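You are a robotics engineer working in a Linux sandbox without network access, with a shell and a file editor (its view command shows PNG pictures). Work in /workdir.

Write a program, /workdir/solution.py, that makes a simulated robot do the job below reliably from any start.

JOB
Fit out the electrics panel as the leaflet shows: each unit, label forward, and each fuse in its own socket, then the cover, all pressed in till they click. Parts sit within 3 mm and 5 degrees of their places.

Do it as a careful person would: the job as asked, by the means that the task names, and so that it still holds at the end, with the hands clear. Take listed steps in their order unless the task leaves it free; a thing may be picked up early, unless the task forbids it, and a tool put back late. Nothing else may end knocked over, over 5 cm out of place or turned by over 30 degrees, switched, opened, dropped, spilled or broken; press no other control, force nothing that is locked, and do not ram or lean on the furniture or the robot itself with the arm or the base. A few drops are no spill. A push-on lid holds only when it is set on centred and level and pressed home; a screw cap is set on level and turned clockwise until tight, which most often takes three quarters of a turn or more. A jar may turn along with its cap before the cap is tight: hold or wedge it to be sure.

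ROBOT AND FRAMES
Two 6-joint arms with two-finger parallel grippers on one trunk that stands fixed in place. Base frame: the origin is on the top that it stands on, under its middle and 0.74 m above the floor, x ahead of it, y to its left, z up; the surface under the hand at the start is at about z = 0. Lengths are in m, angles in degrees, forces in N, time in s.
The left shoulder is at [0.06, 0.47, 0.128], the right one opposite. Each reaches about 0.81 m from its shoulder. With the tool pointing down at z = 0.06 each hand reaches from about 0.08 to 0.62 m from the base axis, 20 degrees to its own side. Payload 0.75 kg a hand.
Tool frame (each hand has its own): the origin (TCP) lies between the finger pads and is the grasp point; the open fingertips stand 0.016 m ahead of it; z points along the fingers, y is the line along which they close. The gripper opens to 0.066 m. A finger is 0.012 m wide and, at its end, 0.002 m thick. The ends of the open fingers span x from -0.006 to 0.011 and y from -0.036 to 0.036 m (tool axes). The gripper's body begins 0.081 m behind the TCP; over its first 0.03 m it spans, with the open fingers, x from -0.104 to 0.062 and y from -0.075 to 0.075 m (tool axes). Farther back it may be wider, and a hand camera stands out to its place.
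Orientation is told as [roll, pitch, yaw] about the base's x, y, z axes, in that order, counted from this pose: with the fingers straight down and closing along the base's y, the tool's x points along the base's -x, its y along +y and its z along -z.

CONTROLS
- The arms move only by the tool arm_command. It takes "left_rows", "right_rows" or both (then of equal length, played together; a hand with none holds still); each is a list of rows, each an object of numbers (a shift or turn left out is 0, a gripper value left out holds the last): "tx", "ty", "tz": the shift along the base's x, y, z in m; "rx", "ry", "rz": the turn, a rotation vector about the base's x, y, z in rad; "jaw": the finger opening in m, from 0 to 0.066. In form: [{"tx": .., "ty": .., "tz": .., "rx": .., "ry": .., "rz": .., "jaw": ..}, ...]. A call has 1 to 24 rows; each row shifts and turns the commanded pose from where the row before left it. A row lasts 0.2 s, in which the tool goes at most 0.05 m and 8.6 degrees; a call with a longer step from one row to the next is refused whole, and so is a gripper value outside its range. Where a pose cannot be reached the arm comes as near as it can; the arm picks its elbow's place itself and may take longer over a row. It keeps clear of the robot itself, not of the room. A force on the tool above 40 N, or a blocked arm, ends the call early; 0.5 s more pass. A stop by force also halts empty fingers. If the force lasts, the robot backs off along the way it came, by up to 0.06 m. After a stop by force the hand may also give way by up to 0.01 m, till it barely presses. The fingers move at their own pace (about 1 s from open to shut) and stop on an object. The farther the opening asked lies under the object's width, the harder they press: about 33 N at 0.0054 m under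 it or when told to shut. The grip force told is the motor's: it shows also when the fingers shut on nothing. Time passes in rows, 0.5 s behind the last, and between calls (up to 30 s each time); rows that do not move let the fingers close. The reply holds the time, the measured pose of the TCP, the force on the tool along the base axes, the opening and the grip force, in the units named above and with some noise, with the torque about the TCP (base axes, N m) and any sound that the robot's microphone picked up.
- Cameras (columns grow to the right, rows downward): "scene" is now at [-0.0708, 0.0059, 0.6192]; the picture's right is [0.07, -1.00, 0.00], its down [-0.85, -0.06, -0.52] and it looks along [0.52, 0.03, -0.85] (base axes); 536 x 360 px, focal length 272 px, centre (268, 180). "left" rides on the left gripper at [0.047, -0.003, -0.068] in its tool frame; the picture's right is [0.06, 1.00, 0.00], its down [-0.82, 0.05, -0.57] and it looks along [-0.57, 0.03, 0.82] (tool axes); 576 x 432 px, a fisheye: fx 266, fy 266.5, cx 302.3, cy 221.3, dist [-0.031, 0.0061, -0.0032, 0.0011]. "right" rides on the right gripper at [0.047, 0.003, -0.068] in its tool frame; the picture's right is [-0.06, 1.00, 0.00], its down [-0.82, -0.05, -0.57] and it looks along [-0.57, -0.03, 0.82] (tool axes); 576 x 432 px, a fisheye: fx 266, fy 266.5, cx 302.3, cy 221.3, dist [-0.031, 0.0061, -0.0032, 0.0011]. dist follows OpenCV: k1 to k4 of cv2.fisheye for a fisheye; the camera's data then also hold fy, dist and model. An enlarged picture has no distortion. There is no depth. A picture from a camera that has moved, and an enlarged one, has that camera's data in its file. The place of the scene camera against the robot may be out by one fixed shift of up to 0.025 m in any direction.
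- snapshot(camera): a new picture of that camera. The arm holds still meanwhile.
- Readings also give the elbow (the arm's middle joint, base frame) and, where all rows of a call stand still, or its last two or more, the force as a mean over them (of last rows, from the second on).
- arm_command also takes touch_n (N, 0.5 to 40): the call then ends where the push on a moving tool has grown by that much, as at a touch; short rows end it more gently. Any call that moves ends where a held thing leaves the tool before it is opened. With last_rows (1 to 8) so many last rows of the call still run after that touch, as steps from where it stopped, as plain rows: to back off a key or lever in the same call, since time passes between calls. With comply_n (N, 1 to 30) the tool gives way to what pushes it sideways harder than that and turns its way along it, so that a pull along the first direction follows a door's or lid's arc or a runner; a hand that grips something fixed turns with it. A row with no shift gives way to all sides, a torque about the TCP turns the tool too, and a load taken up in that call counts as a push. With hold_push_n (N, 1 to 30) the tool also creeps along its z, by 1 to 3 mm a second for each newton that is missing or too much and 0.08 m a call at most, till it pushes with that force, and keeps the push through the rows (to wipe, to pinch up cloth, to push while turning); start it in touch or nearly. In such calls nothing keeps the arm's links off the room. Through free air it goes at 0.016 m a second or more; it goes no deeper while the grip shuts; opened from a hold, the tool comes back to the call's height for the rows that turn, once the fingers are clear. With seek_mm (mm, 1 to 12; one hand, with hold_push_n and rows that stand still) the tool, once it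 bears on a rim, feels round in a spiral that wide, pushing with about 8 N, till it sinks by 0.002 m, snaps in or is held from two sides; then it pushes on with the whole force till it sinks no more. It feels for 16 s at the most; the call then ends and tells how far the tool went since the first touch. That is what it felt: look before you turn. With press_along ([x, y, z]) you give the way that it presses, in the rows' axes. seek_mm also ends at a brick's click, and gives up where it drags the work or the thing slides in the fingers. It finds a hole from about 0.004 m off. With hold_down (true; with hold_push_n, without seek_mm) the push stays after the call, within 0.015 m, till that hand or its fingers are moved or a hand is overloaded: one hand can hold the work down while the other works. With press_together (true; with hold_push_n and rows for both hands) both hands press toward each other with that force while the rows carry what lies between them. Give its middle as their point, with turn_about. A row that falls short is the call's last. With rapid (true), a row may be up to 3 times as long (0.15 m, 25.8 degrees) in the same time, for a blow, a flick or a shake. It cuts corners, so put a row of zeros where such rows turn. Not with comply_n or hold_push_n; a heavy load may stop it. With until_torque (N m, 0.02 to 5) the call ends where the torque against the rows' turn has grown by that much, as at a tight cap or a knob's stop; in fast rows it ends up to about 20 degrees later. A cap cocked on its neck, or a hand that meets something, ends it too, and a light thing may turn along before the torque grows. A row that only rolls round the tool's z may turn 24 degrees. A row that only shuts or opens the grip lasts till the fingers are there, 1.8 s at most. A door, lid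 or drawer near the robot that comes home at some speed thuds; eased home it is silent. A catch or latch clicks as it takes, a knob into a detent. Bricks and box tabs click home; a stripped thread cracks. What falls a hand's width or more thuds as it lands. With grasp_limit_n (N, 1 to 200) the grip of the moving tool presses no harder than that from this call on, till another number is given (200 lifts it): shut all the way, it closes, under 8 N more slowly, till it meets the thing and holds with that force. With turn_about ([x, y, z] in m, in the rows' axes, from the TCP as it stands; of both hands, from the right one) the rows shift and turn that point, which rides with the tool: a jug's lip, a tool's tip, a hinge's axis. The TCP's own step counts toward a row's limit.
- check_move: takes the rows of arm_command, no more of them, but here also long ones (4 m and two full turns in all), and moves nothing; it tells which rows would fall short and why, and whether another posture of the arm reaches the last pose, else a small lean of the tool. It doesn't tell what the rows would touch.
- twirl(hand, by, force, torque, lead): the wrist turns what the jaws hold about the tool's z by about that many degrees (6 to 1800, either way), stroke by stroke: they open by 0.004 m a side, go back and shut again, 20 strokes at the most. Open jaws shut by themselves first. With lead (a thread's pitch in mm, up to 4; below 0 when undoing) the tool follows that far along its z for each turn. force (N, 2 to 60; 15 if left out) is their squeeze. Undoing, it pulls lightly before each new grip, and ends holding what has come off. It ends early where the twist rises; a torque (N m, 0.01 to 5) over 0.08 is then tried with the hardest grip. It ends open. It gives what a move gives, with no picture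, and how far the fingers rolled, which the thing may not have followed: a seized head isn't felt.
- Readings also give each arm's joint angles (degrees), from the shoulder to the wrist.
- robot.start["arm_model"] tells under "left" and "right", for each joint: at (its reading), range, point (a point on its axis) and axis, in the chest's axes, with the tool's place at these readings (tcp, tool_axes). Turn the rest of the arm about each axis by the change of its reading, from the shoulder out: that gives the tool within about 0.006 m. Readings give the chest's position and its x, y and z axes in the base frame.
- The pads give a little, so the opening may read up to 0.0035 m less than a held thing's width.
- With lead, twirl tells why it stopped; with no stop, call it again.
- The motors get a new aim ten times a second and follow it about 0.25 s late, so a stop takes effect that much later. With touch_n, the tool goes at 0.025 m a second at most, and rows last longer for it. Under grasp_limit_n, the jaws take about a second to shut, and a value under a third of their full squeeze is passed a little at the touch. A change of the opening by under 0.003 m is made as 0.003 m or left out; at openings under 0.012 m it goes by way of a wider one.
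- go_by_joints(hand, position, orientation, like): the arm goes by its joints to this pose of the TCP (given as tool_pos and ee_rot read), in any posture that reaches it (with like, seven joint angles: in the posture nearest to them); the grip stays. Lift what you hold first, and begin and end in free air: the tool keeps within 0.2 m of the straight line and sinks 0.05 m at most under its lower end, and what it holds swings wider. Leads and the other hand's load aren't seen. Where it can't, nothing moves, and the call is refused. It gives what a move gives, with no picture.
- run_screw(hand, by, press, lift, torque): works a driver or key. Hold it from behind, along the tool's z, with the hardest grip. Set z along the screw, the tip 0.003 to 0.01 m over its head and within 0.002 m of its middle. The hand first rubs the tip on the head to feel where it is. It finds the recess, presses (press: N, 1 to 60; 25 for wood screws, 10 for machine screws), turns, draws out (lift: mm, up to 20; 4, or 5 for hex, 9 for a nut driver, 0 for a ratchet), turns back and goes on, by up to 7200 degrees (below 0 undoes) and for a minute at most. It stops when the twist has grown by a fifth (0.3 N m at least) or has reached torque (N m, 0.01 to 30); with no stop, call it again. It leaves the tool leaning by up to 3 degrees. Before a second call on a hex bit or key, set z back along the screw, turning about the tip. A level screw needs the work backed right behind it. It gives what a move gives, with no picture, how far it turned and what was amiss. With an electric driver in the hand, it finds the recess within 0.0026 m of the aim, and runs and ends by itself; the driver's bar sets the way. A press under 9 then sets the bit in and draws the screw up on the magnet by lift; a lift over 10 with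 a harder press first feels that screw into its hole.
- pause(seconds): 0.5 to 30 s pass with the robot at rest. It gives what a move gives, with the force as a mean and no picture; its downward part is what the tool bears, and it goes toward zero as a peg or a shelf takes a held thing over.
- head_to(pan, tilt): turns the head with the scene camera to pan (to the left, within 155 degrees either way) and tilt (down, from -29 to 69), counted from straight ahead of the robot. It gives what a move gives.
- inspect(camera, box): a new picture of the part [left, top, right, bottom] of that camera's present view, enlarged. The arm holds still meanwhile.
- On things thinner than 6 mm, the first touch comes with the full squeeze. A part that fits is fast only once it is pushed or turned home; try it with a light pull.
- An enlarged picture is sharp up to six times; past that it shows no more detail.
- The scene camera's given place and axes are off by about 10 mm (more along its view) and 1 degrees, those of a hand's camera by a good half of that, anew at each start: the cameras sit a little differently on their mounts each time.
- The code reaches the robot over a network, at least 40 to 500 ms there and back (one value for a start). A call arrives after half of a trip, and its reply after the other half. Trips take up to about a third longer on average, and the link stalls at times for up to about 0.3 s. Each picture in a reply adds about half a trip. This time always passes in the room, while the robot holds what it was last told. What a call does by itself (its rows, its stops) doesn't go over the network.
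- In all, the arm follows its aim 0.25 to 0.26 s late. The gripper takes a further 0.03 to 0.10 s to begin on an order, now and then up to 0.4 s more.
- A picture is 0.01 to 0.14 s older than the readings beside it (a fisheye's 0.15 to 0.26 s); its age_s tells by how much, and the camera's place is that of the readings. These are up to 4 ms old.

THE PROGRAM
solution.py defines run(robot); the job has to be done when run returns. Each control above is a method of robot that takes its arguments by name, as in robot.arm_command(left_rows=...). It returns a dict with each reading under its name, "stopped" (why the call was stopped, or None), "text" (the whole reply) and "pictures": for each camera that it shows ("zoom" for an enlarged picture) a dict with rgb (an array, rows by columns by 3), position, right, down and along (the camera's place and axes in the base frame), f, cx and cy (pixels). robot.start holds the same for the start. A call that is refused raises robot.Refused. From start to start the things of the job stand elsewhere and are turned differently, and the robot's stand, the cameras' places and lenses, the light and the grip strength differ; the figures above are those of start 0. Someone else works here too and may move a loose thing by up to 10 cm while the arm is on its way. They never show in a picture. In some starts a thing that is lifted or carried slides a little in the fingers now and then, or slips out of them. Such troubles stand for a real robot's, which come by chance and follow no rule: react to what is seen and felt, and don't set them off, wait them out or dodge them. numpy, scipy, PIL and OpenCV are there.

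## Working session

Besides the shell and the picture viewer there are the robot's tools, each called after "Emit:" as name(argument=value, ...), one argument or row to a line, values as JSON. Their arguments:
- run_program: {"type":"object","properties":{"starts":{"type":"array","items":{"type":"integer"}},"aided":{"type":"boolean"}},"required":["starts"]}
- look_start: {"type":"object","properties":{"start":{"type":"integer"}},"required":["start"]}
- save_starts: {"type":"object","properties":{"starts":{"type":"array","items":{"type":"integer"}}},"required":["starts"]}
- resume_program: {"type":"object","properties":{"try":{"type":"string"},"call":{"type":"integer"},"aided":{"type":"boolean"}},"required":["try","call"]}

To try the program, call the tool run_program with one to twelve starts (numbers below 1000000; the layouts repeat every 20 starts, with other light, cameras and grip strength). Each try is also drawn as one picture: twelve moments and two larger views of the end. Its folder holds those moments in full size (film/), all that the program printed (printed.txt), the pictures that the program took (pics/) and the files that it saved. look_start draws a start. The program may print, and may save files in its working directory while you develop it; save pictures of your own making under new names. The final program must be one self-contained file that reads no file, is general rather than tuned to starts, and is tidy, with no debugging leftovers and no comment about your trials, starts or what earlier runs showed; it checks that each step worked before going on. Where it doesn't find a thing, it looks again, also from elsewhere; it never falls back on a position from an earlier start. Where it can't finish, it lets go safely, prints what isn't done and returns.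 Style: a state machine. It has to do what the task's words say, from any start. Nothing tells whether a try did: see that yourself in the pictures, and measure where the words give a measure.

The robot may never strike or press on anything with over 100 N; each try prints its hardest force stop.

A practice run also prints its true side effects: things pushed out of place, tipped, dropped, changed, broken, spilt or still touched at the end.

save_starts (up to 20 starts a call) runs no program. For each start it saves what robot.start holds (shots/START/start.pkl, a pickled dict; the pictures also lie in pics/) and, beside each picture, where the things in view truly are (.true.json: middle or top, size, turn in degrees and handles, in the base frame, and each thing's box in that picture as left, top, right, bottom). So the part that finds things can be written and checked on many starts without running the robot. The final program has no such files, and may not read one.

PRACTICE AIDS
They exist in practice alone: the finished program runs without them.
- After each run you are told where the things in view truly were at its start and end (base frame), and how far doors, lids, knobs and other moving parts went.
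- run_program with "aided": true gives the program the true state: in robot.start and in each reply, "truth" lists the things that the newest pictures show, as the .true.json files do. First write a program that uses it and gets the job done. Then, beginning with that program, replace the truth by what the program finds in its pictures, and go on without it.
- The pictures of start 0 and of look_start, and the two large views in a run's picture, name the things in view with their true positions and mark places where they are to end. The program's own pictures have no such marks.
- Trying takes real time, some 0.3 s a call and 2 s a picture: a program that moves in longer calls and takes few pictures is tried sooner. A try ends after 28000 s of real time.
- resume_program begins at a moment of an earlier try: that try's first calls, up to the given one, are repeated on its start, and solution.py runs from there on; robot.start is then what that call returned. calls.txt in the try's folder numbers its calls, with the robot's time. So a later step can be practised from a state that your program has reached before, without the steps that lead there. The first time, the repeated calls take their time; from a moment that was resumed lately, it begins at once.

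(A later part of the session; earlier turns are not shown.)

```bash
cd /workdir && wc -l src/*.py && cat tmp/cfg.py && cat dev/devsol.py && ls dev runs
```

```text
   105 src/a_head.py
   117 src/b_shape.py
    79 src/c_models.py
    64 src/c_parts.py
   230 src/d_vision.py
   260 src/d_vision2.py
    99 src/d_vision3.py
    75 src/e_kinematics.py
   289 src/f_robot.py
    52 src/g_paths.py
   180 src/h_holds.py
   528 src/i_job.py
  2078 total
resume='018_start0/ckpt/035.pkl'
import sys; sys.path.insert(0,'/workdir/dev')
import core
def run(robot):
    try:
        cfg={}; exec(open('/workdir/tmp/cfg.py').read(),vars(core),cfg)
        if cfg.get('resume'): job,state=core.load_job('/workdir/runs/'+cfg['resume'],robot)
        else: job,state=core.Job(robot),core.State.SET_UP
        if 'edit' in cfg: state=cfg['edit'](job,state) or state
        job.run(state)
    except Exception:
        import traceback; core.note(traceback.format_exc()); print(traceback.format_exc()[-600:])
dev:
__pycache__
ba.py
collect1.py
core.py
data.py
devsol.py
lib0.py
panelfit.py
setup0.py
t1.py
t10.py
t11.py
t12.py
t13.py
t14.py
t15.py
t16.py
t17.py
t18.py
t19.py
t2.py
t20.py
t21.py
t22.py
t3.py
t4.py
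t5.py
t6.py
t7.py
t8.py
t9.py

runs:
002_start0
003_start0
004_start0
005_start0
005_start2
006_start0
006_start1
006_start10
006_start13
006_start3
006_start4
006_start5
006_start7
007_start0
008_start0
008_start21
008_start42
008_start63
009_start0
009_start4
010_start0
010_start4
011_start21
012_start101
012_start102
012_start103
012_start105
012_start106
012_start107
012_start108
012_start109
012_start110
012_start111
012_start112
012_start113
013_start100
013_start113
013_start114
013_start115
013_start116
013_start117
013_start118
013_start119
014_start0
015_start2
016_start2
017_start2
018_start0
019_start0
```

```bash
cd /workdir && cat src/f_robot.py
```

```text
# ---------------------------------------------------------------- the arms and cameras

OPEN = 0.066
# How far (degrees) a command has to lead each joint: for each N m of load, and to overcome its friction.
GIVE = np.array([0.3, 0.22, 0.11, 0.55, 0.4, 0.6])
FRICTION = np.array([0.17, 0.6, 0.2, 0.19, 0.27, 0.21])
FRICTION_BY_LOAD = np.array([0, 0.09, 0.09, 0.1, 0, 0])
MASSES = ((1, (0.02, 0, 0.2), 0.8), (2, (0, 0, 0.1), 0.32), (3, (0, 0, 0.05), 0.41), (4, (0, 0, 0.05), 0.12),
          (5, (-0.012, 0, 0), 0.6))
WIDE_BOX, FINGER_BOX = (122, 0, 482, 360), (152, 20, 452, 320)


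class Trouble(Exception):
    """A step did not go as it should."""


class Arm:
    """One arm with its camera. Postures are joint angles as read; poses are true ones, in the world."""

    def __init__(self, rig, side):
        self.rig, self.side, self.chain = rig, side, Chain(side)
        self.lens = rig.robot.start["pictures"][side]
        self.told_mount = inv(read_pose(rig.robot.start, side)) @ View(self.lens).told
        self.mount, self.offsets = self.told_mount, np.zeros(6)
        self.mount_prior = (self.told_mount, weights((3, 3, 7), 0.6))
        self.read(rig.robot.start)
        self.aim, self.aim_known, self.heading = self.chain.tool(self.q), False, np.zeros(6)
        self.part, self.held, self.engaged = None, None, False
        self.rest = self.chain.solve(hand_pose((0.2, -0.42 * self.chain.sign, 0.24), 20 * self.chain.sign))

    def read(self, reply):
        self.q = self.chain.solve(read_pose(reply, self.side))
        self.opening = reply[self.side + "_gripper_width"]
        self.force = np.array(reply[self.side + "_contact_force"])

    def tool(self, q=None):
        return self.rig.base @ self.chain.tool((self.q if q is None else q) + self.offsets)

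    def posture(self, T):
        return self.chain.solve(inv(self.rig.base) @ T) - self.offsets

    def bodies(self, q=None, opening=None):
        """The fingers, the palm and the links."""
        q = self.q if q is None else q
        frames, T = self.chain.frames(q + self.offsets), self.tool(q)
        return ([(fingers(self.opening if opening is None else opening), T), (PALM, T)]
                + [(shape, self.rig.base @ frames[k]) for k, shape in LINKS.items()])

    def cargo(self, q=None):
        return [(self.part.shape, self.tool(q) @ self.held)] if self.part else []

    def leads(self, q):
        """How far the motors' aims must lead a posture to bear the arm's weight, and to overcome friction."""
        frames, load = self.chain.frames(q), np.zeros(6)
        for link, centre, mass in MASSES:
            for j in range(link + 1):
                lever = apply(frames[link], centre) - frames[j][:3, 3]
                load[j] += 9.81 * mass * self.chain.signs[j] * (frames[j][:2, JOINT_AXES[j]] @ (-lever[1], lever[0]))
        return -DEG * GIVE * load, DEG * (FRICTION + FRICTION_BY_LOAD * np.abs(load))

    def command_for(self, q, heading):
        """The pose to command so that the soft joints, moving in these directions, come to this posture."""
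        weight, friction = self.leads(q)
        return self.chain.tool(q + weight + heading * friction)

    def send(self, aims, jaw=None, **options):
        """Commands these poses one after the other."""
        rows = []
        for aim in aims:
            step = np.r_[aim[:3, 3] - self.aim[:3, 3], rotvec(aim[:3, :3] @ self.aim[:3, :3].T)]
            count = int(max(np.linalg.norm(step[:3]) / 0.048, np.linalg.norm(step[3:]) / 0.145)) + 1
            rows += [dict(zip(("tx", "ty", "tz", "rx", "ry", "rz"), (step / count).tolist())) for _ in range(count)]
            self.aim = aim
        if jaw is not None:
            rows[0]["jaw"] = float(np.clip(jaw, 0, OPEN))
        for k in range(0, len(rows), 24):
            stopped = self.rig.call("arm_command", **{self.side + "_rows": rows[k:k + 24]}, **options)["stopped"]
            if stopped:
                self.aim, self.aim_known, self.heading = self.command_for(self.q, 0), False, np.zeros(6)
                raise Trouble(f"the {self.side} arm was stopped: {stopped}")

    def follow(self, postures, pace=1.0, jaw=None, free=True):
        """Goes through postures, straight in joint space, and leaves the motors slack at the last."""
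        aims, start = [], self.q
        for goal in postures:
            probe = self.chain.tool(np.linspace(start, goal, 7))
            speed = np.max([gap(a, b) for a, b in zip(probe, probe[1:])], 0) * 6 / (0.036, 7.5)
            heading = np.clip((goal - start) / (0.08 * DEG), -1, 1)
            aims += [self.command_for(q, heading) for q in np.linspace(start, goal, int(speed.max() / pace) + 2)[1:]]
            start = goal
        self.send(aims + [aims[-1]] * 3 + [self.command_for(start, 0)], jaw)
        self.heading = np.zeros(6)
        if free:
            miss = (self.q - start) * (0.4 if self.aim_known else 1.0)
            self.aim, self.aim_known = self.command_for(start + miss, 0), True

    def line(self, T, stride=0.03):
        """Postures on the straight way to a pose."""
        start = self.tool()
        distance, turned = gap(start, T)
        way = untwist(inv(start) @ T)
        return [self.posture(start @ twist(way * k)) for k in np.linspace(0, 1, int(max(distance / stride, turned / 10)) + 2)[1:]]

    def nudge(self, change, rows=2):
        """Moves the motors' aims by a small change of posture, and takes up the slack of joints that turn round."""
        heading = np.where(np.abs(change) > 0.04 * DEG, np.sign(change), self.heading)
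        start = self.chain.solve(self.aim) + 0.8 * (heading - self.heading) * self.leads(self.q)[1]
        self.heading = heading
        self.send([self.chain.tool(start + change * min(k / max(rows - 1, 1), 1)) for k in range(1, rows + 1)])

    def shove(self, step):
        """Shifts the command without turning it, which the arm follows most closely."""
        self.send([shift(*step @ self.rig.base[:3, :3]) @ self.aim])

    def strain(self):
        """How far the command lies beyond the one that would just keep the joints moving."""
        return self.rig.base[:3, :3] @ (self.aim - self.command_for(self.q, 0.8 * self.heading))[:3, 3]

    def set_off(self, step):
        """Takes a first step, and with it the slack out of the joints."""
        self.nudge(self.posture(shift(*step) @ self.tool()) - self.q)

    def creep(self, point, goal, within, stride=0.008):
        """Brings a point of the tool straight to a goal, unless it is held back. Gives what is left of the way."""
        start = last = apply(self.tool(), point)
        count = int(np.linalg.norm(goal - start) / stride) + 1
        for k in range(1, count + 10):
            miss = last - apply(self.tool(), point)
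            note("   creep", k - count, miss / MM, self.strain() / MM)
            if (k > count and (np.abs(miss) < (within, within, 0.001)).all()) or np.linalg.norm(self.strain()) > 0.013:
                break
            target = start + (goal - start) * min(k / count, 1)
            (self.shove if k > 1 else self.set_off)(target - last + miss * (0.9, 0.9, 0.6))
            last = target
        return np.linalg.norm(goal - apply(self.tool(), point))

    def yielding(self, force, point):
        """The lead of the motors' aims that makes a point of the tool push with a force."""
        T, force = self.chain.tool(self.q), force @ self.rig.base[:3, :3]
        return DEG * GIVE * (np.r_[force, np.cross(T[:3, :3] @ point, force)] @ self.chain.jacobian(self.q))

    def relax(self):
        """Takes all push off the motors."""
        self.send([self.command_for(self.q, 0)] * 2)
        self.heading = np.zeros(6)

    def set_jaw(self, opening):
        """Opens or shuts the fingers and waits till they are there."""
        self.send([self.aim] * 3, opening)
        for _ in range(4):
            before = self.opening
            if abs(before - opening) < 0.001:
                break
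            self.send([self.aim])
            if abs(self.opening - before) < 0.0003:
                break

    def enlarge(self, box_px):
        view = View(self.rig.call("inspect", camera=self.side, box=[float(b) for b in box_px])["pictures"]["zoom"])
        view.T, view.arm, view.q = self.tool() @ self.mount, self, self.q
        return view

    def look_at(self, point, radius):
        """An enlarged picture of what lies within a radius round a point."""
        c = apply(inv(self.tool() @ self.mount), point)
        off_axis = np.arctan2(np.hypot(*c[:2]), c[2])
        bent = off_axis * (1 + np.polyval(np.r_[self.lens["dist"][::-1], 0], off_axis ** 2))
        centre = np.array([self.lens["cx"], self.lens["cy"]]) + self.lens["f"] * bent * unit(c[:2])
        size = np.array(self.lens["rgb"].shape[1::-1])
        half = np.clip(self.lens["f"] * np.arctan(radius / np.linalg.norm(c)), 48, 180)
        centre = np.clip(centre, half, size - half)
        return self.enlarge(np.r_[centre - half, centre + half])


class Rig:
    """The robot, with what has been learnt of where its arms and cameras truly are."""

    def __init__(self, robot):
        self.robot, self.base, self.clicked = robot, np.eye(4), False
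        self.arms = [Arm(self, "left"), Arm(self, "right")]
        self.sightings, self.base_prior, self.scene, self.scene_pose = [], None, None, None

    def call(self, name, **arguments):
        reply = getattr(self.robot, name)(**arguments)
        note_reply(name, arguments, reply)
        if "left_tool_pos" in reply:
            for sound in re.findall(r"\b(snap|click|pop)", " ".join(re.findall(r"heard:.*", reply["text"]))):
                self.clicked = sound != "pop"
            for arm in self.arms:
                arm.read(reply)
        return reply

    def other(self, arm):
        return self.arms[1 - self.arms.index(arm)]

    def bodies(self):
        return [body for arm in self.arms for body in arm.bodies()]

    def scene_view(self, points):
        """An enlarged picture from the scene camera that holds these points."""
        self.scene.T = self.scene_pose
        pixels = self.scene.project(np.asarray(points)) + 0.5
        half = np.clip(((pixels.max(0) - pixels.min(0)) / self.scene.size).max(), 1 / 6, 1) * self.scene.size / 2
        centre = np.clip((pixels.max(0) + pixels.min(0)) / 2, half, self.scene.size - half)
        view = View(self.call("inspect", camera="scene", box=np.r_[centre - half, centre + half].tolist())["pictures"]["zoom"])
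        view.T = self.scene_pose
        return view

    def find_station(self, tilt):
        """Places the scene camera, and with it the base, against the station. True if that is sure."""
        self.call("head_to", pan=0, tilt=tilt)
        height, width = self.robot.start["pictures"]["scene"]["rgb"].shape[:2]
        view = self.scene = View(self.call("inspect", camera="scene", box=[0, 0, width, height])["pictures"]["zoom"])
        candidates, fits = [], []
        for x, yaw in itertools.product((0.22, 0.28, 0.34, 0.4), range(-15, 16, 3)):
            view.T = inv(shift(x) @ turn(EZ, yaw)) @ view.told
            outline = Outline(view, STATION, HERE, (), 3)
            candidates += [(score, inv(swing(view, outline.pixels.mean(0), offset)) @ view.T)
                           for score, offset in best_shifts(slide(view, outline, 40, 2), 2, 1)]
        for _, view.T in sorted(candidates, key=lambda c: -c[0])[:6]:
            fits.append(place_camera([view], (), weights(30, 5), (8, 5, 3, 2)))
        self.scene_pose = max(fits, key=lambda fit: fit.score).T
        fit = place_camera([self.scene_view(area(-0.15, 0.15, -0.31, 0.31))], (), weights(20, 3), (8, 4, 2))
        self.scene_pose = view.T = fit.T
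        B = fit.T @ inv(view.told)
        middle = on_table(view.told[:3, 3], inv(B)[:3, 3])
        self.base = self.base_prior = spin(2, np.arctan2(B[1, 0] - B[0, 1], B[0, 0] + B[1, 1])) @ shift(*-middle)
        note("station", fit.score, tw(inv(self.base)))
        return fit.score > 0.55

    def measure_mount(self, arm):
        """Finds how a hand's camera sits on its mount from the look of the fingers at two openings."""
        backdrop = [(Shape([box(-2000, 2000, -2000, 2000, 300, 310, GREY, 0)]), HERE)]
        shots = []
        for opening in (0.03, OPEN):
            arm.set_jaw(opening)
            view = arm.enlarge(FINGER_BOX)
            view.T = arm.told_mount
            shots.append((view, fingers(arm.opening)))
        A = adjoint(inv(arm.told_mount))
        vague = A.T @ weights((4, 4, 9), 0.6) @ A
        candidates = []
        for depth in np.arange(-18, 19, 6) * MM:
            start = shift(*depth * view.T[:3, 2])
            outline = Outline(view, shots[1][1], start, backdrop, 4)
            for _, offset in best_shifts(slide(view, outline, 44, 2), 2, 3):
                rays = view.rays([outline.pixels.mean(0), outline.pixels.mean(0) + offset])
                wide = fit_pose([view], shots[1][1], shift(*(rays[1] - rays[0]) * 0.085) @ start, backdrop, (HERE, vague), (14, 8, 4, 2))
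                narrow = fit_pose([shots[0][0]], shots[0][1], wide.T, backdrop, (wide.T, vague + wide.info), (4, 2))
                candidates.append((wide.score + narrow.score, narrow.T, vague + wide.info + narrow.info))
        score, T, info = max(candidates, key=lambda c: c[0])
        note("fingers", arm.side, score, tw(T))
        arm.mount = inv(T) @ arm.told_mount
        A = adjoint(arm.mount)
        arm.mount_prior = (arm.mount, A.T @ np.linalg.inv(np.linalg.inv(info) + np.linalg.inv(weights(0.15, 0.08))) @ A)

    def sight(self, view, others):
        """Places a hand's view against the station and, if that is sure, calibrates the arms anew with it."""
        fit = locate(view, others)
        note("sight", view.arm.side, fit.score, fit.count, tw(inv(view.T) @ fit.T))
        if fit.score < 0.45 or fit.count < 100:
            return False
        info = np.linalg.inv(np.linalg.inv(fit.info + weights(100, 50)) + np.linalg.inv(weights(0.3, 0.08)))
        self.sightings.append((view.arm, view.q, fit.T, np.linalg.cholesky(info).T))
        self.calibrate()
        return True

    def calibrate(self):
        """Finds the joint offsets, camera mounts and place of the base that agree best with all sightings."""
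        scale = np.array([MM] * 3 + [DEG] * 3)

        def adopt(x):
            self.base = self.base_prior @ twist(x[24:] * scale)
            for arm, y in zip(self.arms, x[:24].reshape(2, 12)):
                arm.offsets, arm.mount = y[:6] * DEG, arm.mount_prior[0] @ twist(y[6:] * scale)

        def errors(x):
            adopt(x)
            rows = [root @ untwist(inv(T) @ arm.tool(q) @ arm.mount) for arm, q, T, root in self.sightings]
            rows = [row / (1 + row @ row / 30) ** 0.25 for row in rows]
            for arm, y in zip(self.arms, x[:24].reshape(2, 12)):
                rows += [y[:6] / (1, 1, 1, 3, 3, 3), np.linalg.cholesky(arm.mount_prior[1]).T @ (y[6:] * scale)]
            return np.concatenate(rows + [x[24:] / (20, 20, 0.5, 0.05, 0.05, 1.5)])

        start = np.concatenate([np.r_[arm.offsets / DEG, untwist(inv(arm.mount_prior[0]) @ arm.mount) / scale] for arm in self.arms]
                               + [untwist(inv(self.base_prior) @ self.base) / scale])
        adopt(least_squares(errors, start, ftol=1e-4, max_nfev=12).x)
```

```bash
cd /workdir && sed -n 1,420p src/i_job.py
```

```text
# ---------------------------------------------------------------- the job

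State = enum.Enum("State", "SET_UP CHOOSE FIND SEARCH PICK INSPECT HAND_OVER INSERT CHECK PRESS PUT_DOWN RECOVER FINISH DONE")
SURE, LIKELY = 1.05, 0.65
ATTEMPTS, ATTEMPTS_IN_HAND = 8, 4
FINGERTIP = np.array([3.5, 0, 16]) * MM


class Job:
    """The state machine. Each state is a method of the same name that returns the next state."""

    def __init__(self, robot):
        self.rig, self.room = Rig(robot), []
        self.todo, self.fitted, self.put_off, self.part = list(PARTS), [], [], None
        self.places, self.refuted = {}, []
        self.holds, self.failed = [], []
        self.attempts, self.attempts_in_hand, self.presses = 0, 0, 0
        self.calibrated, self.key_known, self.in_socket = False, False, False

    def run(self, state=State.SET_UP):
        while state is not State.DONE:
            note_state(self, state)
            try:
                state = getattr(self, state.name.lower())()
            except (Trouble, self.rig.robot.Refused) as trouble:
                print(f"{state.name.lower()}: {trouble}")
                note("TROUBLE", trouble)
                self.attempts += 1
                self.attempts_in_hand += 1
                state = State.RECOVER if self.attempts < 2 * ATTEMPTS else State.DONE
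        missing = [part.name for part in PARTS if part not in self.fitted]
        print("Not done: " + ", ".join(missing) if missing else "All parts are in.")

    # ---- what is where

    @property
    def holder(self):
        return next((arm for arm in self.rig.arms if arm.part), None)

    def things(self, without=None):
        """The room and the parts in it."""
        return self.room + [(part.shape, T) for part, T in self.places.items() if part is not without]

    def known(self, view, without):
        """All that may show in a view, but for one part."""
        arms = [arm.bodies()[:1] if arm is view.arm else arm.bodies() for arm in self.rig.arms]
        things = self.room + [(part.shape, T) for part, T in self.places.items() if part is not without and not part.clear]
        return things + arms[0] + arms[1]

    # ---- moving

    def travel(self, arm, q, jaw=None):
        other = self.rig.other(arm)
        for margin in (0.018, 0.008):
            route = find_route(arm, q, self.things() + other.bodies() + other.cargo(), margin)
            if route:
                return arm.follow(route, 0.7 if arm.part else 1.0, jaw)
        raise Trouble(f"no way for the {arm.side} arm")

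    def park(self, *arms):
        for arm in arms:
            if np.abs(arm.q - arm.rest).max() > 5 * DEG:
                self.travel(arm, arm.rest)

    def point_camera(self, arm, target, yaw, lean, distance):
        """Brings a hand's camera to a distance from a target. The figures are those for the left hand."""
        side = -arm.chain.sign
        T = hand_pose((0, 0, 0), yaw * side, np.multiply(lean, (side, 1)))
        T[:3, 3] = np.multiply(target, (1, side, 1)) - apply(T @ arm.told_mount, distance * unit((0, -0.28, 1)))
        self.travel(arm, np.clip(arm.posture(T), JOINT_LOW, JOINT_HIGH), OPEN)

    def show(self, arm, costs):
        """Holds the part up in free air, at the best of the poses that these costs rate. True if there is one."""
        hold = self.holds[0]._replace(grip=inv(arm.held))
        T = pose_in_air(self.part, [hold], self.things() + self.rig.other(arm).bodies(), costs)
        if T is not None:
            self.travel(arm, arm.posture(T @ hold.grip))
        return T is not None

    def withdraw(self, arm, opening):
        """Lets go and draws the fingers back."""
        arm.relax()
        arm.set_jaw(min(opening, OPEN))
        arm.part = None
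        arm.follow(arm.line(arm.tool() @ shift(z=-STANDOFF), 0.012), 0.6)
        arm.engaged = False

    def lift(self, arm):
        arm.follow(arm.line(shift(z=0.045) @ arm.tool(), 0.012), 0.5)
        arm.engaged = False

    # ---- looking

    def calibrate_arm(self, arm):
        looks = (((0, 0.03, 0.04), 0, (0, 0), 0.22), ((0, 0.02, 0.04), -80, (-15, 0), 0.17), ((-0.01, 0, 0.04), 60, (-20, -10), 0.17),
                 ((0, 0, 0.04), -20, (-25, 20), 0.2), ((-0.02, 0.2, 0.02), -100, (0, 0), 0.22))
        sightings = 0
        for look in looks:
            self.point_camera(arm, *look)
            if look is looks[0]:
                self.rig.measure_mount(arm)
            sightings += self.rig.sight(arm.enlarge(WIDE_BOX), arm.bodies()[:1])
        self.park(arm)
        if sightings < 3:
            raise Trouble(f"the {arm.side} camera doesn't find the panel")

    def zoom_on(self, part, point, guesses, cast, arm=None):
        """The best fit of a part in an enlarged picture of a point, from the scene camera or from an arm's."""
        view = arm.look_at(point, 2.4 * part.radius) if arm else self.rig.scene_view([point])
        view.cast, known = cast, self.known(view, part)
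        fit = search_part(part, view, point, known, guesses)[0]
        if np.linalg.norm(apply(fit.T, part.middle) - point) > 0.4 * part.radius:
            fit = search_part(part, view, apply(fit.T, part.middle), known, [fit.T])[0]
        fit.merit -= 0.25 * self.doubts(part, apply(fit.T, part.middle))
        note("zoom", part.name, fit.merit, apply(fit.T, part.middle) / MM)
        note_truth(part, fit.T)
        note_view("zoom", facing(view, apply(fit.T, part.middle), part.radius / 70), [(part.shape, fit.T)], known, part.clear)
        return fit

    def doubts(self, part, point):
        """How often a part was not at a place where it seemed to be."""
        return sum(other is part and np.linalg.norm(point - wrong) < part.radius for other, wrong in self.refuted)

    def try_hints(self, part, views, count, arm=None):
        """Fits of a part at the places in some views where it may lie."""
        spots = [p for p in hints(part, views, self.known(views[0], part)) if -0.32 < p[0] < 0.26 and abs(p[1]) < 0.46]
        fits = []
        for point in sorted(spots[:count], key=lambda p: self.doubts(part, p)):
            fits.append(self.zoom_on(part, point, [], views[0].cast, arm))
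            if fits[-1].merit > SURE:
                break
        return fits

    def adopt(self, part, fits):
        """Takes the best of some fits as a part's place, if it is likely."""
        best = max(fits, key=lambda fit: fit.merit, default=None)
        if best and best.merit > LIKELY:
            self.places[part] = best.T @ part.flip if part.clear and best.T[2, 2] < -0.5 else best.T

    def survey(self, parts):
        """Finds loose parts with the scene camera: first where they were last seen, then wherever one may lie."""
        overview = self.rig.scene_view(area(-0.24, 0.22, -0.38, 0.38))
        balance(overview, self.known(overview, None)[2:])
        tiles = []
        for part in parts:
            last, known = self.places.pop(part, None), self.known(overview, part)
            glances = [(search_part(part, overview, apply(T, part.middle), known, [T], count=0)[0], T)
                       for T in [last] * (last is not None) + part.stands]
            note("overview", part.name, [f.merit for f, _ in glances])
            if last is not None and part is not self.part and glances[0][0].merit > 0.75 and alike(part, glances[0][0].T, last, 0.006, 20):
                self.places[part] = last
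                continue
            fits = [self.zoom_on(part, apply(T, part.middle), [T], overview.cast) for _, T in sorted(glances, key=lambda g: -g[0].merit)[:1]]
            if not fits or fits[0].merit < SURE - 0.15:
                tiles = tiles or [self.rig.scene_view(area(x, x + 0.26, y, y + 0.44)) for x in (-0.28, -0.04) for y in (-0.42, -0.02)]
                for tile in tiles:
                    tile.cast = overview.cast
                fits += self.try_hints(part, tiles, 8 if part is self.part else 4)
            self.adopt(part, fits)

    def look_for(self, arm, expected, resting, count=12):
        """The pose of the part near an expected one as an arm's camera sees it, or None."""
        part, point = self.part, apply(expected, self.part.middle)
        view = arm.look_at(point, 1.9 * part.radius)
        known = self.known(view, part)
        balance(view, known[2:])
        fit = search_part(part, view, point, known, [expected], resting, count)[0]
        T = nearest_twin(part, fit.T, expected)
        note("look", arm.side, fit.merit, fit.score, tw(inv(expected) @ T))
        note_truth(part, T)
        note_view("look", view, [(part.shape, T)], known, part.clear)
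        return T if fit.merit > LIKELY - 0.1 else None

    def measure_hold(self, arm, thorough=False):
        """Finds anew how the part sits between the fingers."""
        part = self.part
        if not gripping(arm.opening, self.holds[0].width):
            raise Trouble(f"the {part.name} has left the fingers")
        T = arm.tool() @ arm.held
        view = arm.look_at(apply(T, part.middle), 1.3 * part.radius)
        fit = fit_held(part, view, self.known(view, part), thorough)
        T = nearest_twin(part, fit.T, T)
        if part.round:
            turned, margin = read_lettering(part, T, view)
            if margin > 0.2:
                T, self.key_known = turned, True
        note("hold", arm.side, fit.score, fit.merit, fit.count, arm.opening / MM, tw(inv(arm.tool()) @ T @ inv(arm.held)))
        note_truth(part, T)
        note_view("hold", view, [(part.shape, T), arm.bodies()[0]], (), part.clear)
        arm.held = inv(arm.tool()) @ T

    def read_key(self, arm):
        """Shows a unit's plug to the scene camera to see which way its key and label point."""
        part, eye = self.part, self.rig.scene_pose[:3, 3]
        towards = np.einsum("nji,nj->ni", air()[:, :3, :3], unit(eye - air()[:, :3, 3]))
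        costs = np.where(towards[:, 2] < -0.5, 6 * (1 + towards[:, 2]), np.inf)
        hand = Shape(fingers(arm.opening).solids + PALM.solids)
        for corner in itertools.product((-0.012, 0.012), (-0.012, 0.012), [0.002]):
            costs[np.isfinite(hand.cast(apply(arm.held, corner), towards @ arm.held[:3, :3].T)[0])] += 4
        for _ in range(4):
            if not self.show(arm, costs):
                break
            self.measure_hold(arm)
            T = arm.tool() @ arm.held
            view = self.rig.scene_view([apply(T, part.middle)])
            known = self.known(view, part)
            fits = [fit for fit in search_part(part, view, apply(T, part.middle), known, [T], False) if alike(part, fit.T, T, 0.015, 20)]
            if fits:
                seen, margin = find_key(part, fits[0].T, view, known)
                note("show", fits[0].merit, margin, tw(inv(T) @ seen))
                note_truth(part, seen)
                note_view("show", facing(view, apply(T, part.middle), part.radius / 100), [(part.shape, seen)], known)
                if margin > 0.12:
                    arm.held = inv(arm.tool()) @ nearest_twin(part, T, seen)
                    self.key_known = True
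                    return
            costs[towards @ unit(apply(inv(T), eye)) > np.cos(25 * DEG)] = np.inf
        raise Trouble(f"the key of the {part.name} doesn't show")

    def sight_seat(self, arm):
        """Where the part's seat lies by an arm's own readings, from a picture of the panel."""
        view = arm.enlarge(WIDE_BOX)
        others = [(part.shape, T) for part, T in self.places.items() if not part.clear] + arm.bodies()[:1] + arm.cargo()
        fit = place_camera([view], others, weights(3, 1), (14, 8, 4, 2))
        if fit.score < 0.45:
            fit = max(fit, locate(view, others), key=lambda f: f.score)
        note("seat", fit.score, fit.count, tw(inv(self.part.seat) @ view.T @ inv(fit.T) @ self.part.seat))
        if fit.score < 0.35:
            raise Trouble("the panel doesn't show")
        return view.T @ inv(fit.T) @ self.part.seat

    # ---- handling

    def plan(self):
        """Chooses the holds for the part, from where it lies or is held."""
        part, arm = self.part, self.holder
        options = []
        for twin in part.twins[:1] if part.keyed else part.twins:
            place = arm.tool() @ arm.held @ twin if arm else self.places[part] @ twin
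            present = arm and Hold(arm, inv(arm.held @ twin), self.holds[0].width)
            cost, holds = plan_holds(self.rig, part, place, present, self.things(part), self.failed)
            options.append((cost + gap(place, part.seat)[1] / 120, holds, twin))
        _, holds, twin = min(options, key=lambda option: option[0])
        if not holds:
            raise Trouble(f"no way to hold the {part.name}")
        self.holds = holds
        if arm:
            arm.held = arm.held @ twin
        else:
            self.places[part] = self.places[part] @ twin

    def grasp(self, hold, T, resting):
        """From the standoff, brings a hand onto the part at T and shuts it. Gives the part's pose in the hand."""
        arm, grip, width = hold
        self.failed.append(hold)
        arm.engaged = True
        arm.follow(arm.line(T @ grip @ shift(z=-0.032)), jaw=max(wide_enough(width), 0.04))
        seen = self.look_for(arm, T, resting, 0)
        if seen is None or not alike(self.part, seen, T, 0.008, 12):
            raise Trouble(f"the {self.part.name} isn't where it was")
        if gap(arm.tool(), seen @ grip)[1] > 1.5:
            arm.follow(arm.line(seen @ grip @ shift(z=-0.026)))
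        arm.set_jaw(wide_enough(width))
        if arm.creep(CONTACT, apply(seen @ grip, CONTACT), 0.0006) > 0.0035:
            raise Trouble(f"something is in the way of the {arm.side} hand")
        arm.relax()
        arm.set_jaw(0)
        note("grasp", arm.side, arm.opening / MM, width / MM, tw(inv(seen @ grip) @ arm.tool()))
        if not gripping(arm.opening, width):
            raise Trouble(f"the fingers missed the {self.part.name}")
        self.failed.pop()
        held = inv(arm.tool()) @ seen
        return shift(y=-apply(held, apply(grip, CONTACT))[1]) @ held

    def align(self, arm):
        """Brings the part to just over its socket. Gives its seat by the arm's readings, or None if the part has slid."""
        part, planned = self.part, arm.held
        self.travel(arm, arm.posture(part.seat @ shift(z=part.travel + HOVER) @ inv(arm.held)))
        for height in (0.01, 0.018, 0.01, None):
            self.measure_hold(arm)
            if not alike(part, arm.held, planned, 0.005, 6):
                return None
            seat = self.sight_seat(arm)
            note("align", tw(inv(seat) @ arm.tool() @ arm.held))
            distance, turned = gap(arm.tool() @ arm.held, seat @ shift(z=part.travel))
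            if height is None or (distance < 0.023 and turned < 1.3):
                return seat
            arm.follow(arm.line(seat @ shift(z=part.travel + height) @ inv(arm.held)), 0.6)

    def lower(self, arm, point, goal, rim):
        """Lowers a point of the tool toward a goal till it is held back, and keeps it centred while above a rim."""
        arm.engaged = True
        arm.set_off((goal - apply(arm.tool(), point)) * (1, 1, 0) - 0.003 * EZ)
        waited, stalled, lowest = 0, 0.0, np.inf
        while True:
            miss = goal - apply(arm.tool(), point)
            over = -miss[2] - rim
            note("   lower", -miss / MM, arm.strain() / MM, arm.force)
            if over < lowest - 0.0004:
                stalled, lowest = 0.0, over
            if over < -0.003 or stalled > 0.007 or self.rig.clicked:
                return
            wait = over > 0.0005 and np.abs(miss[:2]).max() > 0.0003 + 0.12 * over and waited < 12
            step = 0.0003 if wait else 0.002
            waited, stalled = waited + wait, stalled + step
            arm.shove(np.r_[0.9 * miss[:2] * (over > 0.0005), -step])

    def push(self, arm, point, goal, rim):
        """Presses harder and harder till the part clicks home. Gives how far the point stays above its goal."""
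        start, level, force = arm.tool(), arm.q, 0
        for strength in (3, 6, 9, 12, 15, 18, 21, 24, 27, 30):
            height = apply(arm.tool(), point)[2] - goal[2]
            note("   push", force, (apply(arm.tool(), point) - goal) / MM, arm.force, gap(arm.tool(), start)[1])
            if self.rig.clicked or arm.force[2] > 33 or (force >= 9 and height > rim - 0.0015):
                break
            deeper = arm.posture(shift(z=apply(arm.tool(), point)[2] - apply(start, point)[2]) @ start)
            arm.nudge(deeper - level + arm.yielding((force - strength) * EZ, point))
            force, level = strength, deeper
        return apply(arm.tool(), point)[2] - goal[2]

    # ---- states

    def set_up(self):
        rig = self.rig
        for arm in rig.arms:
            arm.follow([arm.rest])
        if not any(rig.find_station(tilt) for tilt in (50, 56, 44)):
            raise Trouble("the panel isn't in sight")
        self.room = FIXTURES + [(LEAFLET, find_leaflet(rig.scene))] + [(shape, rig.base) for shape in TRUNK]
        note("leaflet", tw(self.room[-4][1]))
        for arm in rig.arms:
            self.calibrate_arm(arm)
        self.room[-len(TRUNK):] = [(shape, rig.base) for shape in TRUNK]
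        self.calibrated = True
        return State.CHOOSE

    def choose(self):
        if self.part and self.part not in self.fitted + self.put_off:
            self.put_off.append(self.part)
            self.todo.insert(max(len(self.todo) - 1, 0), self.part)
        if not self.todo or (self.todo[0].clear and any(part.stands and part not in self.fitted for part in PARTS)):
            return State.FINISH
        self.part, self.attempts, self.failed, self.in_socket = self.todo.pop(0), 0, [], False
        return State.FIND

    def find(self):
        self.park(*self.rig.arms)
        self.survey([self.part] + self.todo)
        return State.PICK if self.part in self.places else State.SEARCH

    def search(self):
        """Looks over the whole station with the hands' cameras."""
        fits = []
        for arm in self.rig.arms:
            for target, yaw in (((-0.08, 0.1, 0), -60), ((0.09, 0.1, 0), -60), ((0.06, 0.3, 0), -30), ((-0.1, 0.3, 0), -60)):
                if all(fit.merit < SURE for fit in fits):
                    self.point_camera(arm, target, yaw, (0, 0), 0.27)
                    view = arm.enlarge(WIDE_BOX)
                    balance(view, self.known(view, self.part)[2:])
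                    fits += self.try_hints(self.part, [view], 3, arm)
            self.park(arm)
        self.adopt(self.part, fits)
        if self.part not in self.places:
            self.attempts += ATTEMPTS // 3
            raise Trouble(f"the {self.part.name} isn't in sight")
        return State.PICK

    def pick(self):
        part = self.part
        for _ in range(3):
            self.plan()
            arm, grip, _ = self.holds[0]
            expected = self.places[part]
            self.park(self.rig.other(arm))
            self.travel(arm, arm.posture(expected @ grip @ shift(z=-STANDOFF - 0.015)), OPEN)
            seen = self.look_for(arm, expected, True)
            if seen is None:
                self.refuted.append((part, apply(self.places.pop(part), part.middle)))
                raise Trouble(f"the {part.name} isn't where it seemed to be")
            self.places[part] = seen
            if alike(part, seen, expected, 0.008, 8):
                break
        arm.held = self.grasp(self.holds[0], seen, True)
        arm.part, self.key_known, self.attempts_in_hand, self.refuted = part, not part.keyed, 0, []
        del self.places[part]
        self.lift(arm)
        return State.INSPECT

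    def inspect(self):
        arm = self.holder
        self.park(self.rig.other(arm))
        if self.attempts_in_hand:
            self.show(arm, 3 * (1 - air()[:, 2, 2]))
        self.measure_hold(arm, self.attempts_in_hand > 0)
        if not self.key_known:
            self.read_key(arm)
        self.plan()
        return State.INSERT if len(self.holds) == 1 else State.HAND_OVER

    def hand_over(self):
        part, (giver, grip, width), hold = self.part, *self.holds[:2]
        taker = hold.arm
        self.park(taker)
        meeting = pose_in_air(part, self.holds[:2], self.things())
        if meeting is None:
            raise Trouble("the hands can't meet")
        self.travel(giver, giver.posture(meeting @ grip))
        self.measure_hold(giver)
        if not alike(part, giver.held, inv(grip), 0.003, 5):
            return State.INSPECT
        expected = giver.tool() @ giver.held
        self.travel(taker, taker.posture(expected @ hold.grip @ shift(z=-STANDOFF - 0.015)), OPEN)
        seen = self.look_for(taker, expected, False)
        if seen is None or not alike(part, seen, expected, 0.02, 15):
            self.failed.append(hold)
            raise Trouble(f"the {taker.side} camera doesn't find the {part.name}")
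        taker.held = self.grasp(hold, seen, False)
        taker.part, taker.engaged, giver.part, giver.engaged = part, False, None, True
```

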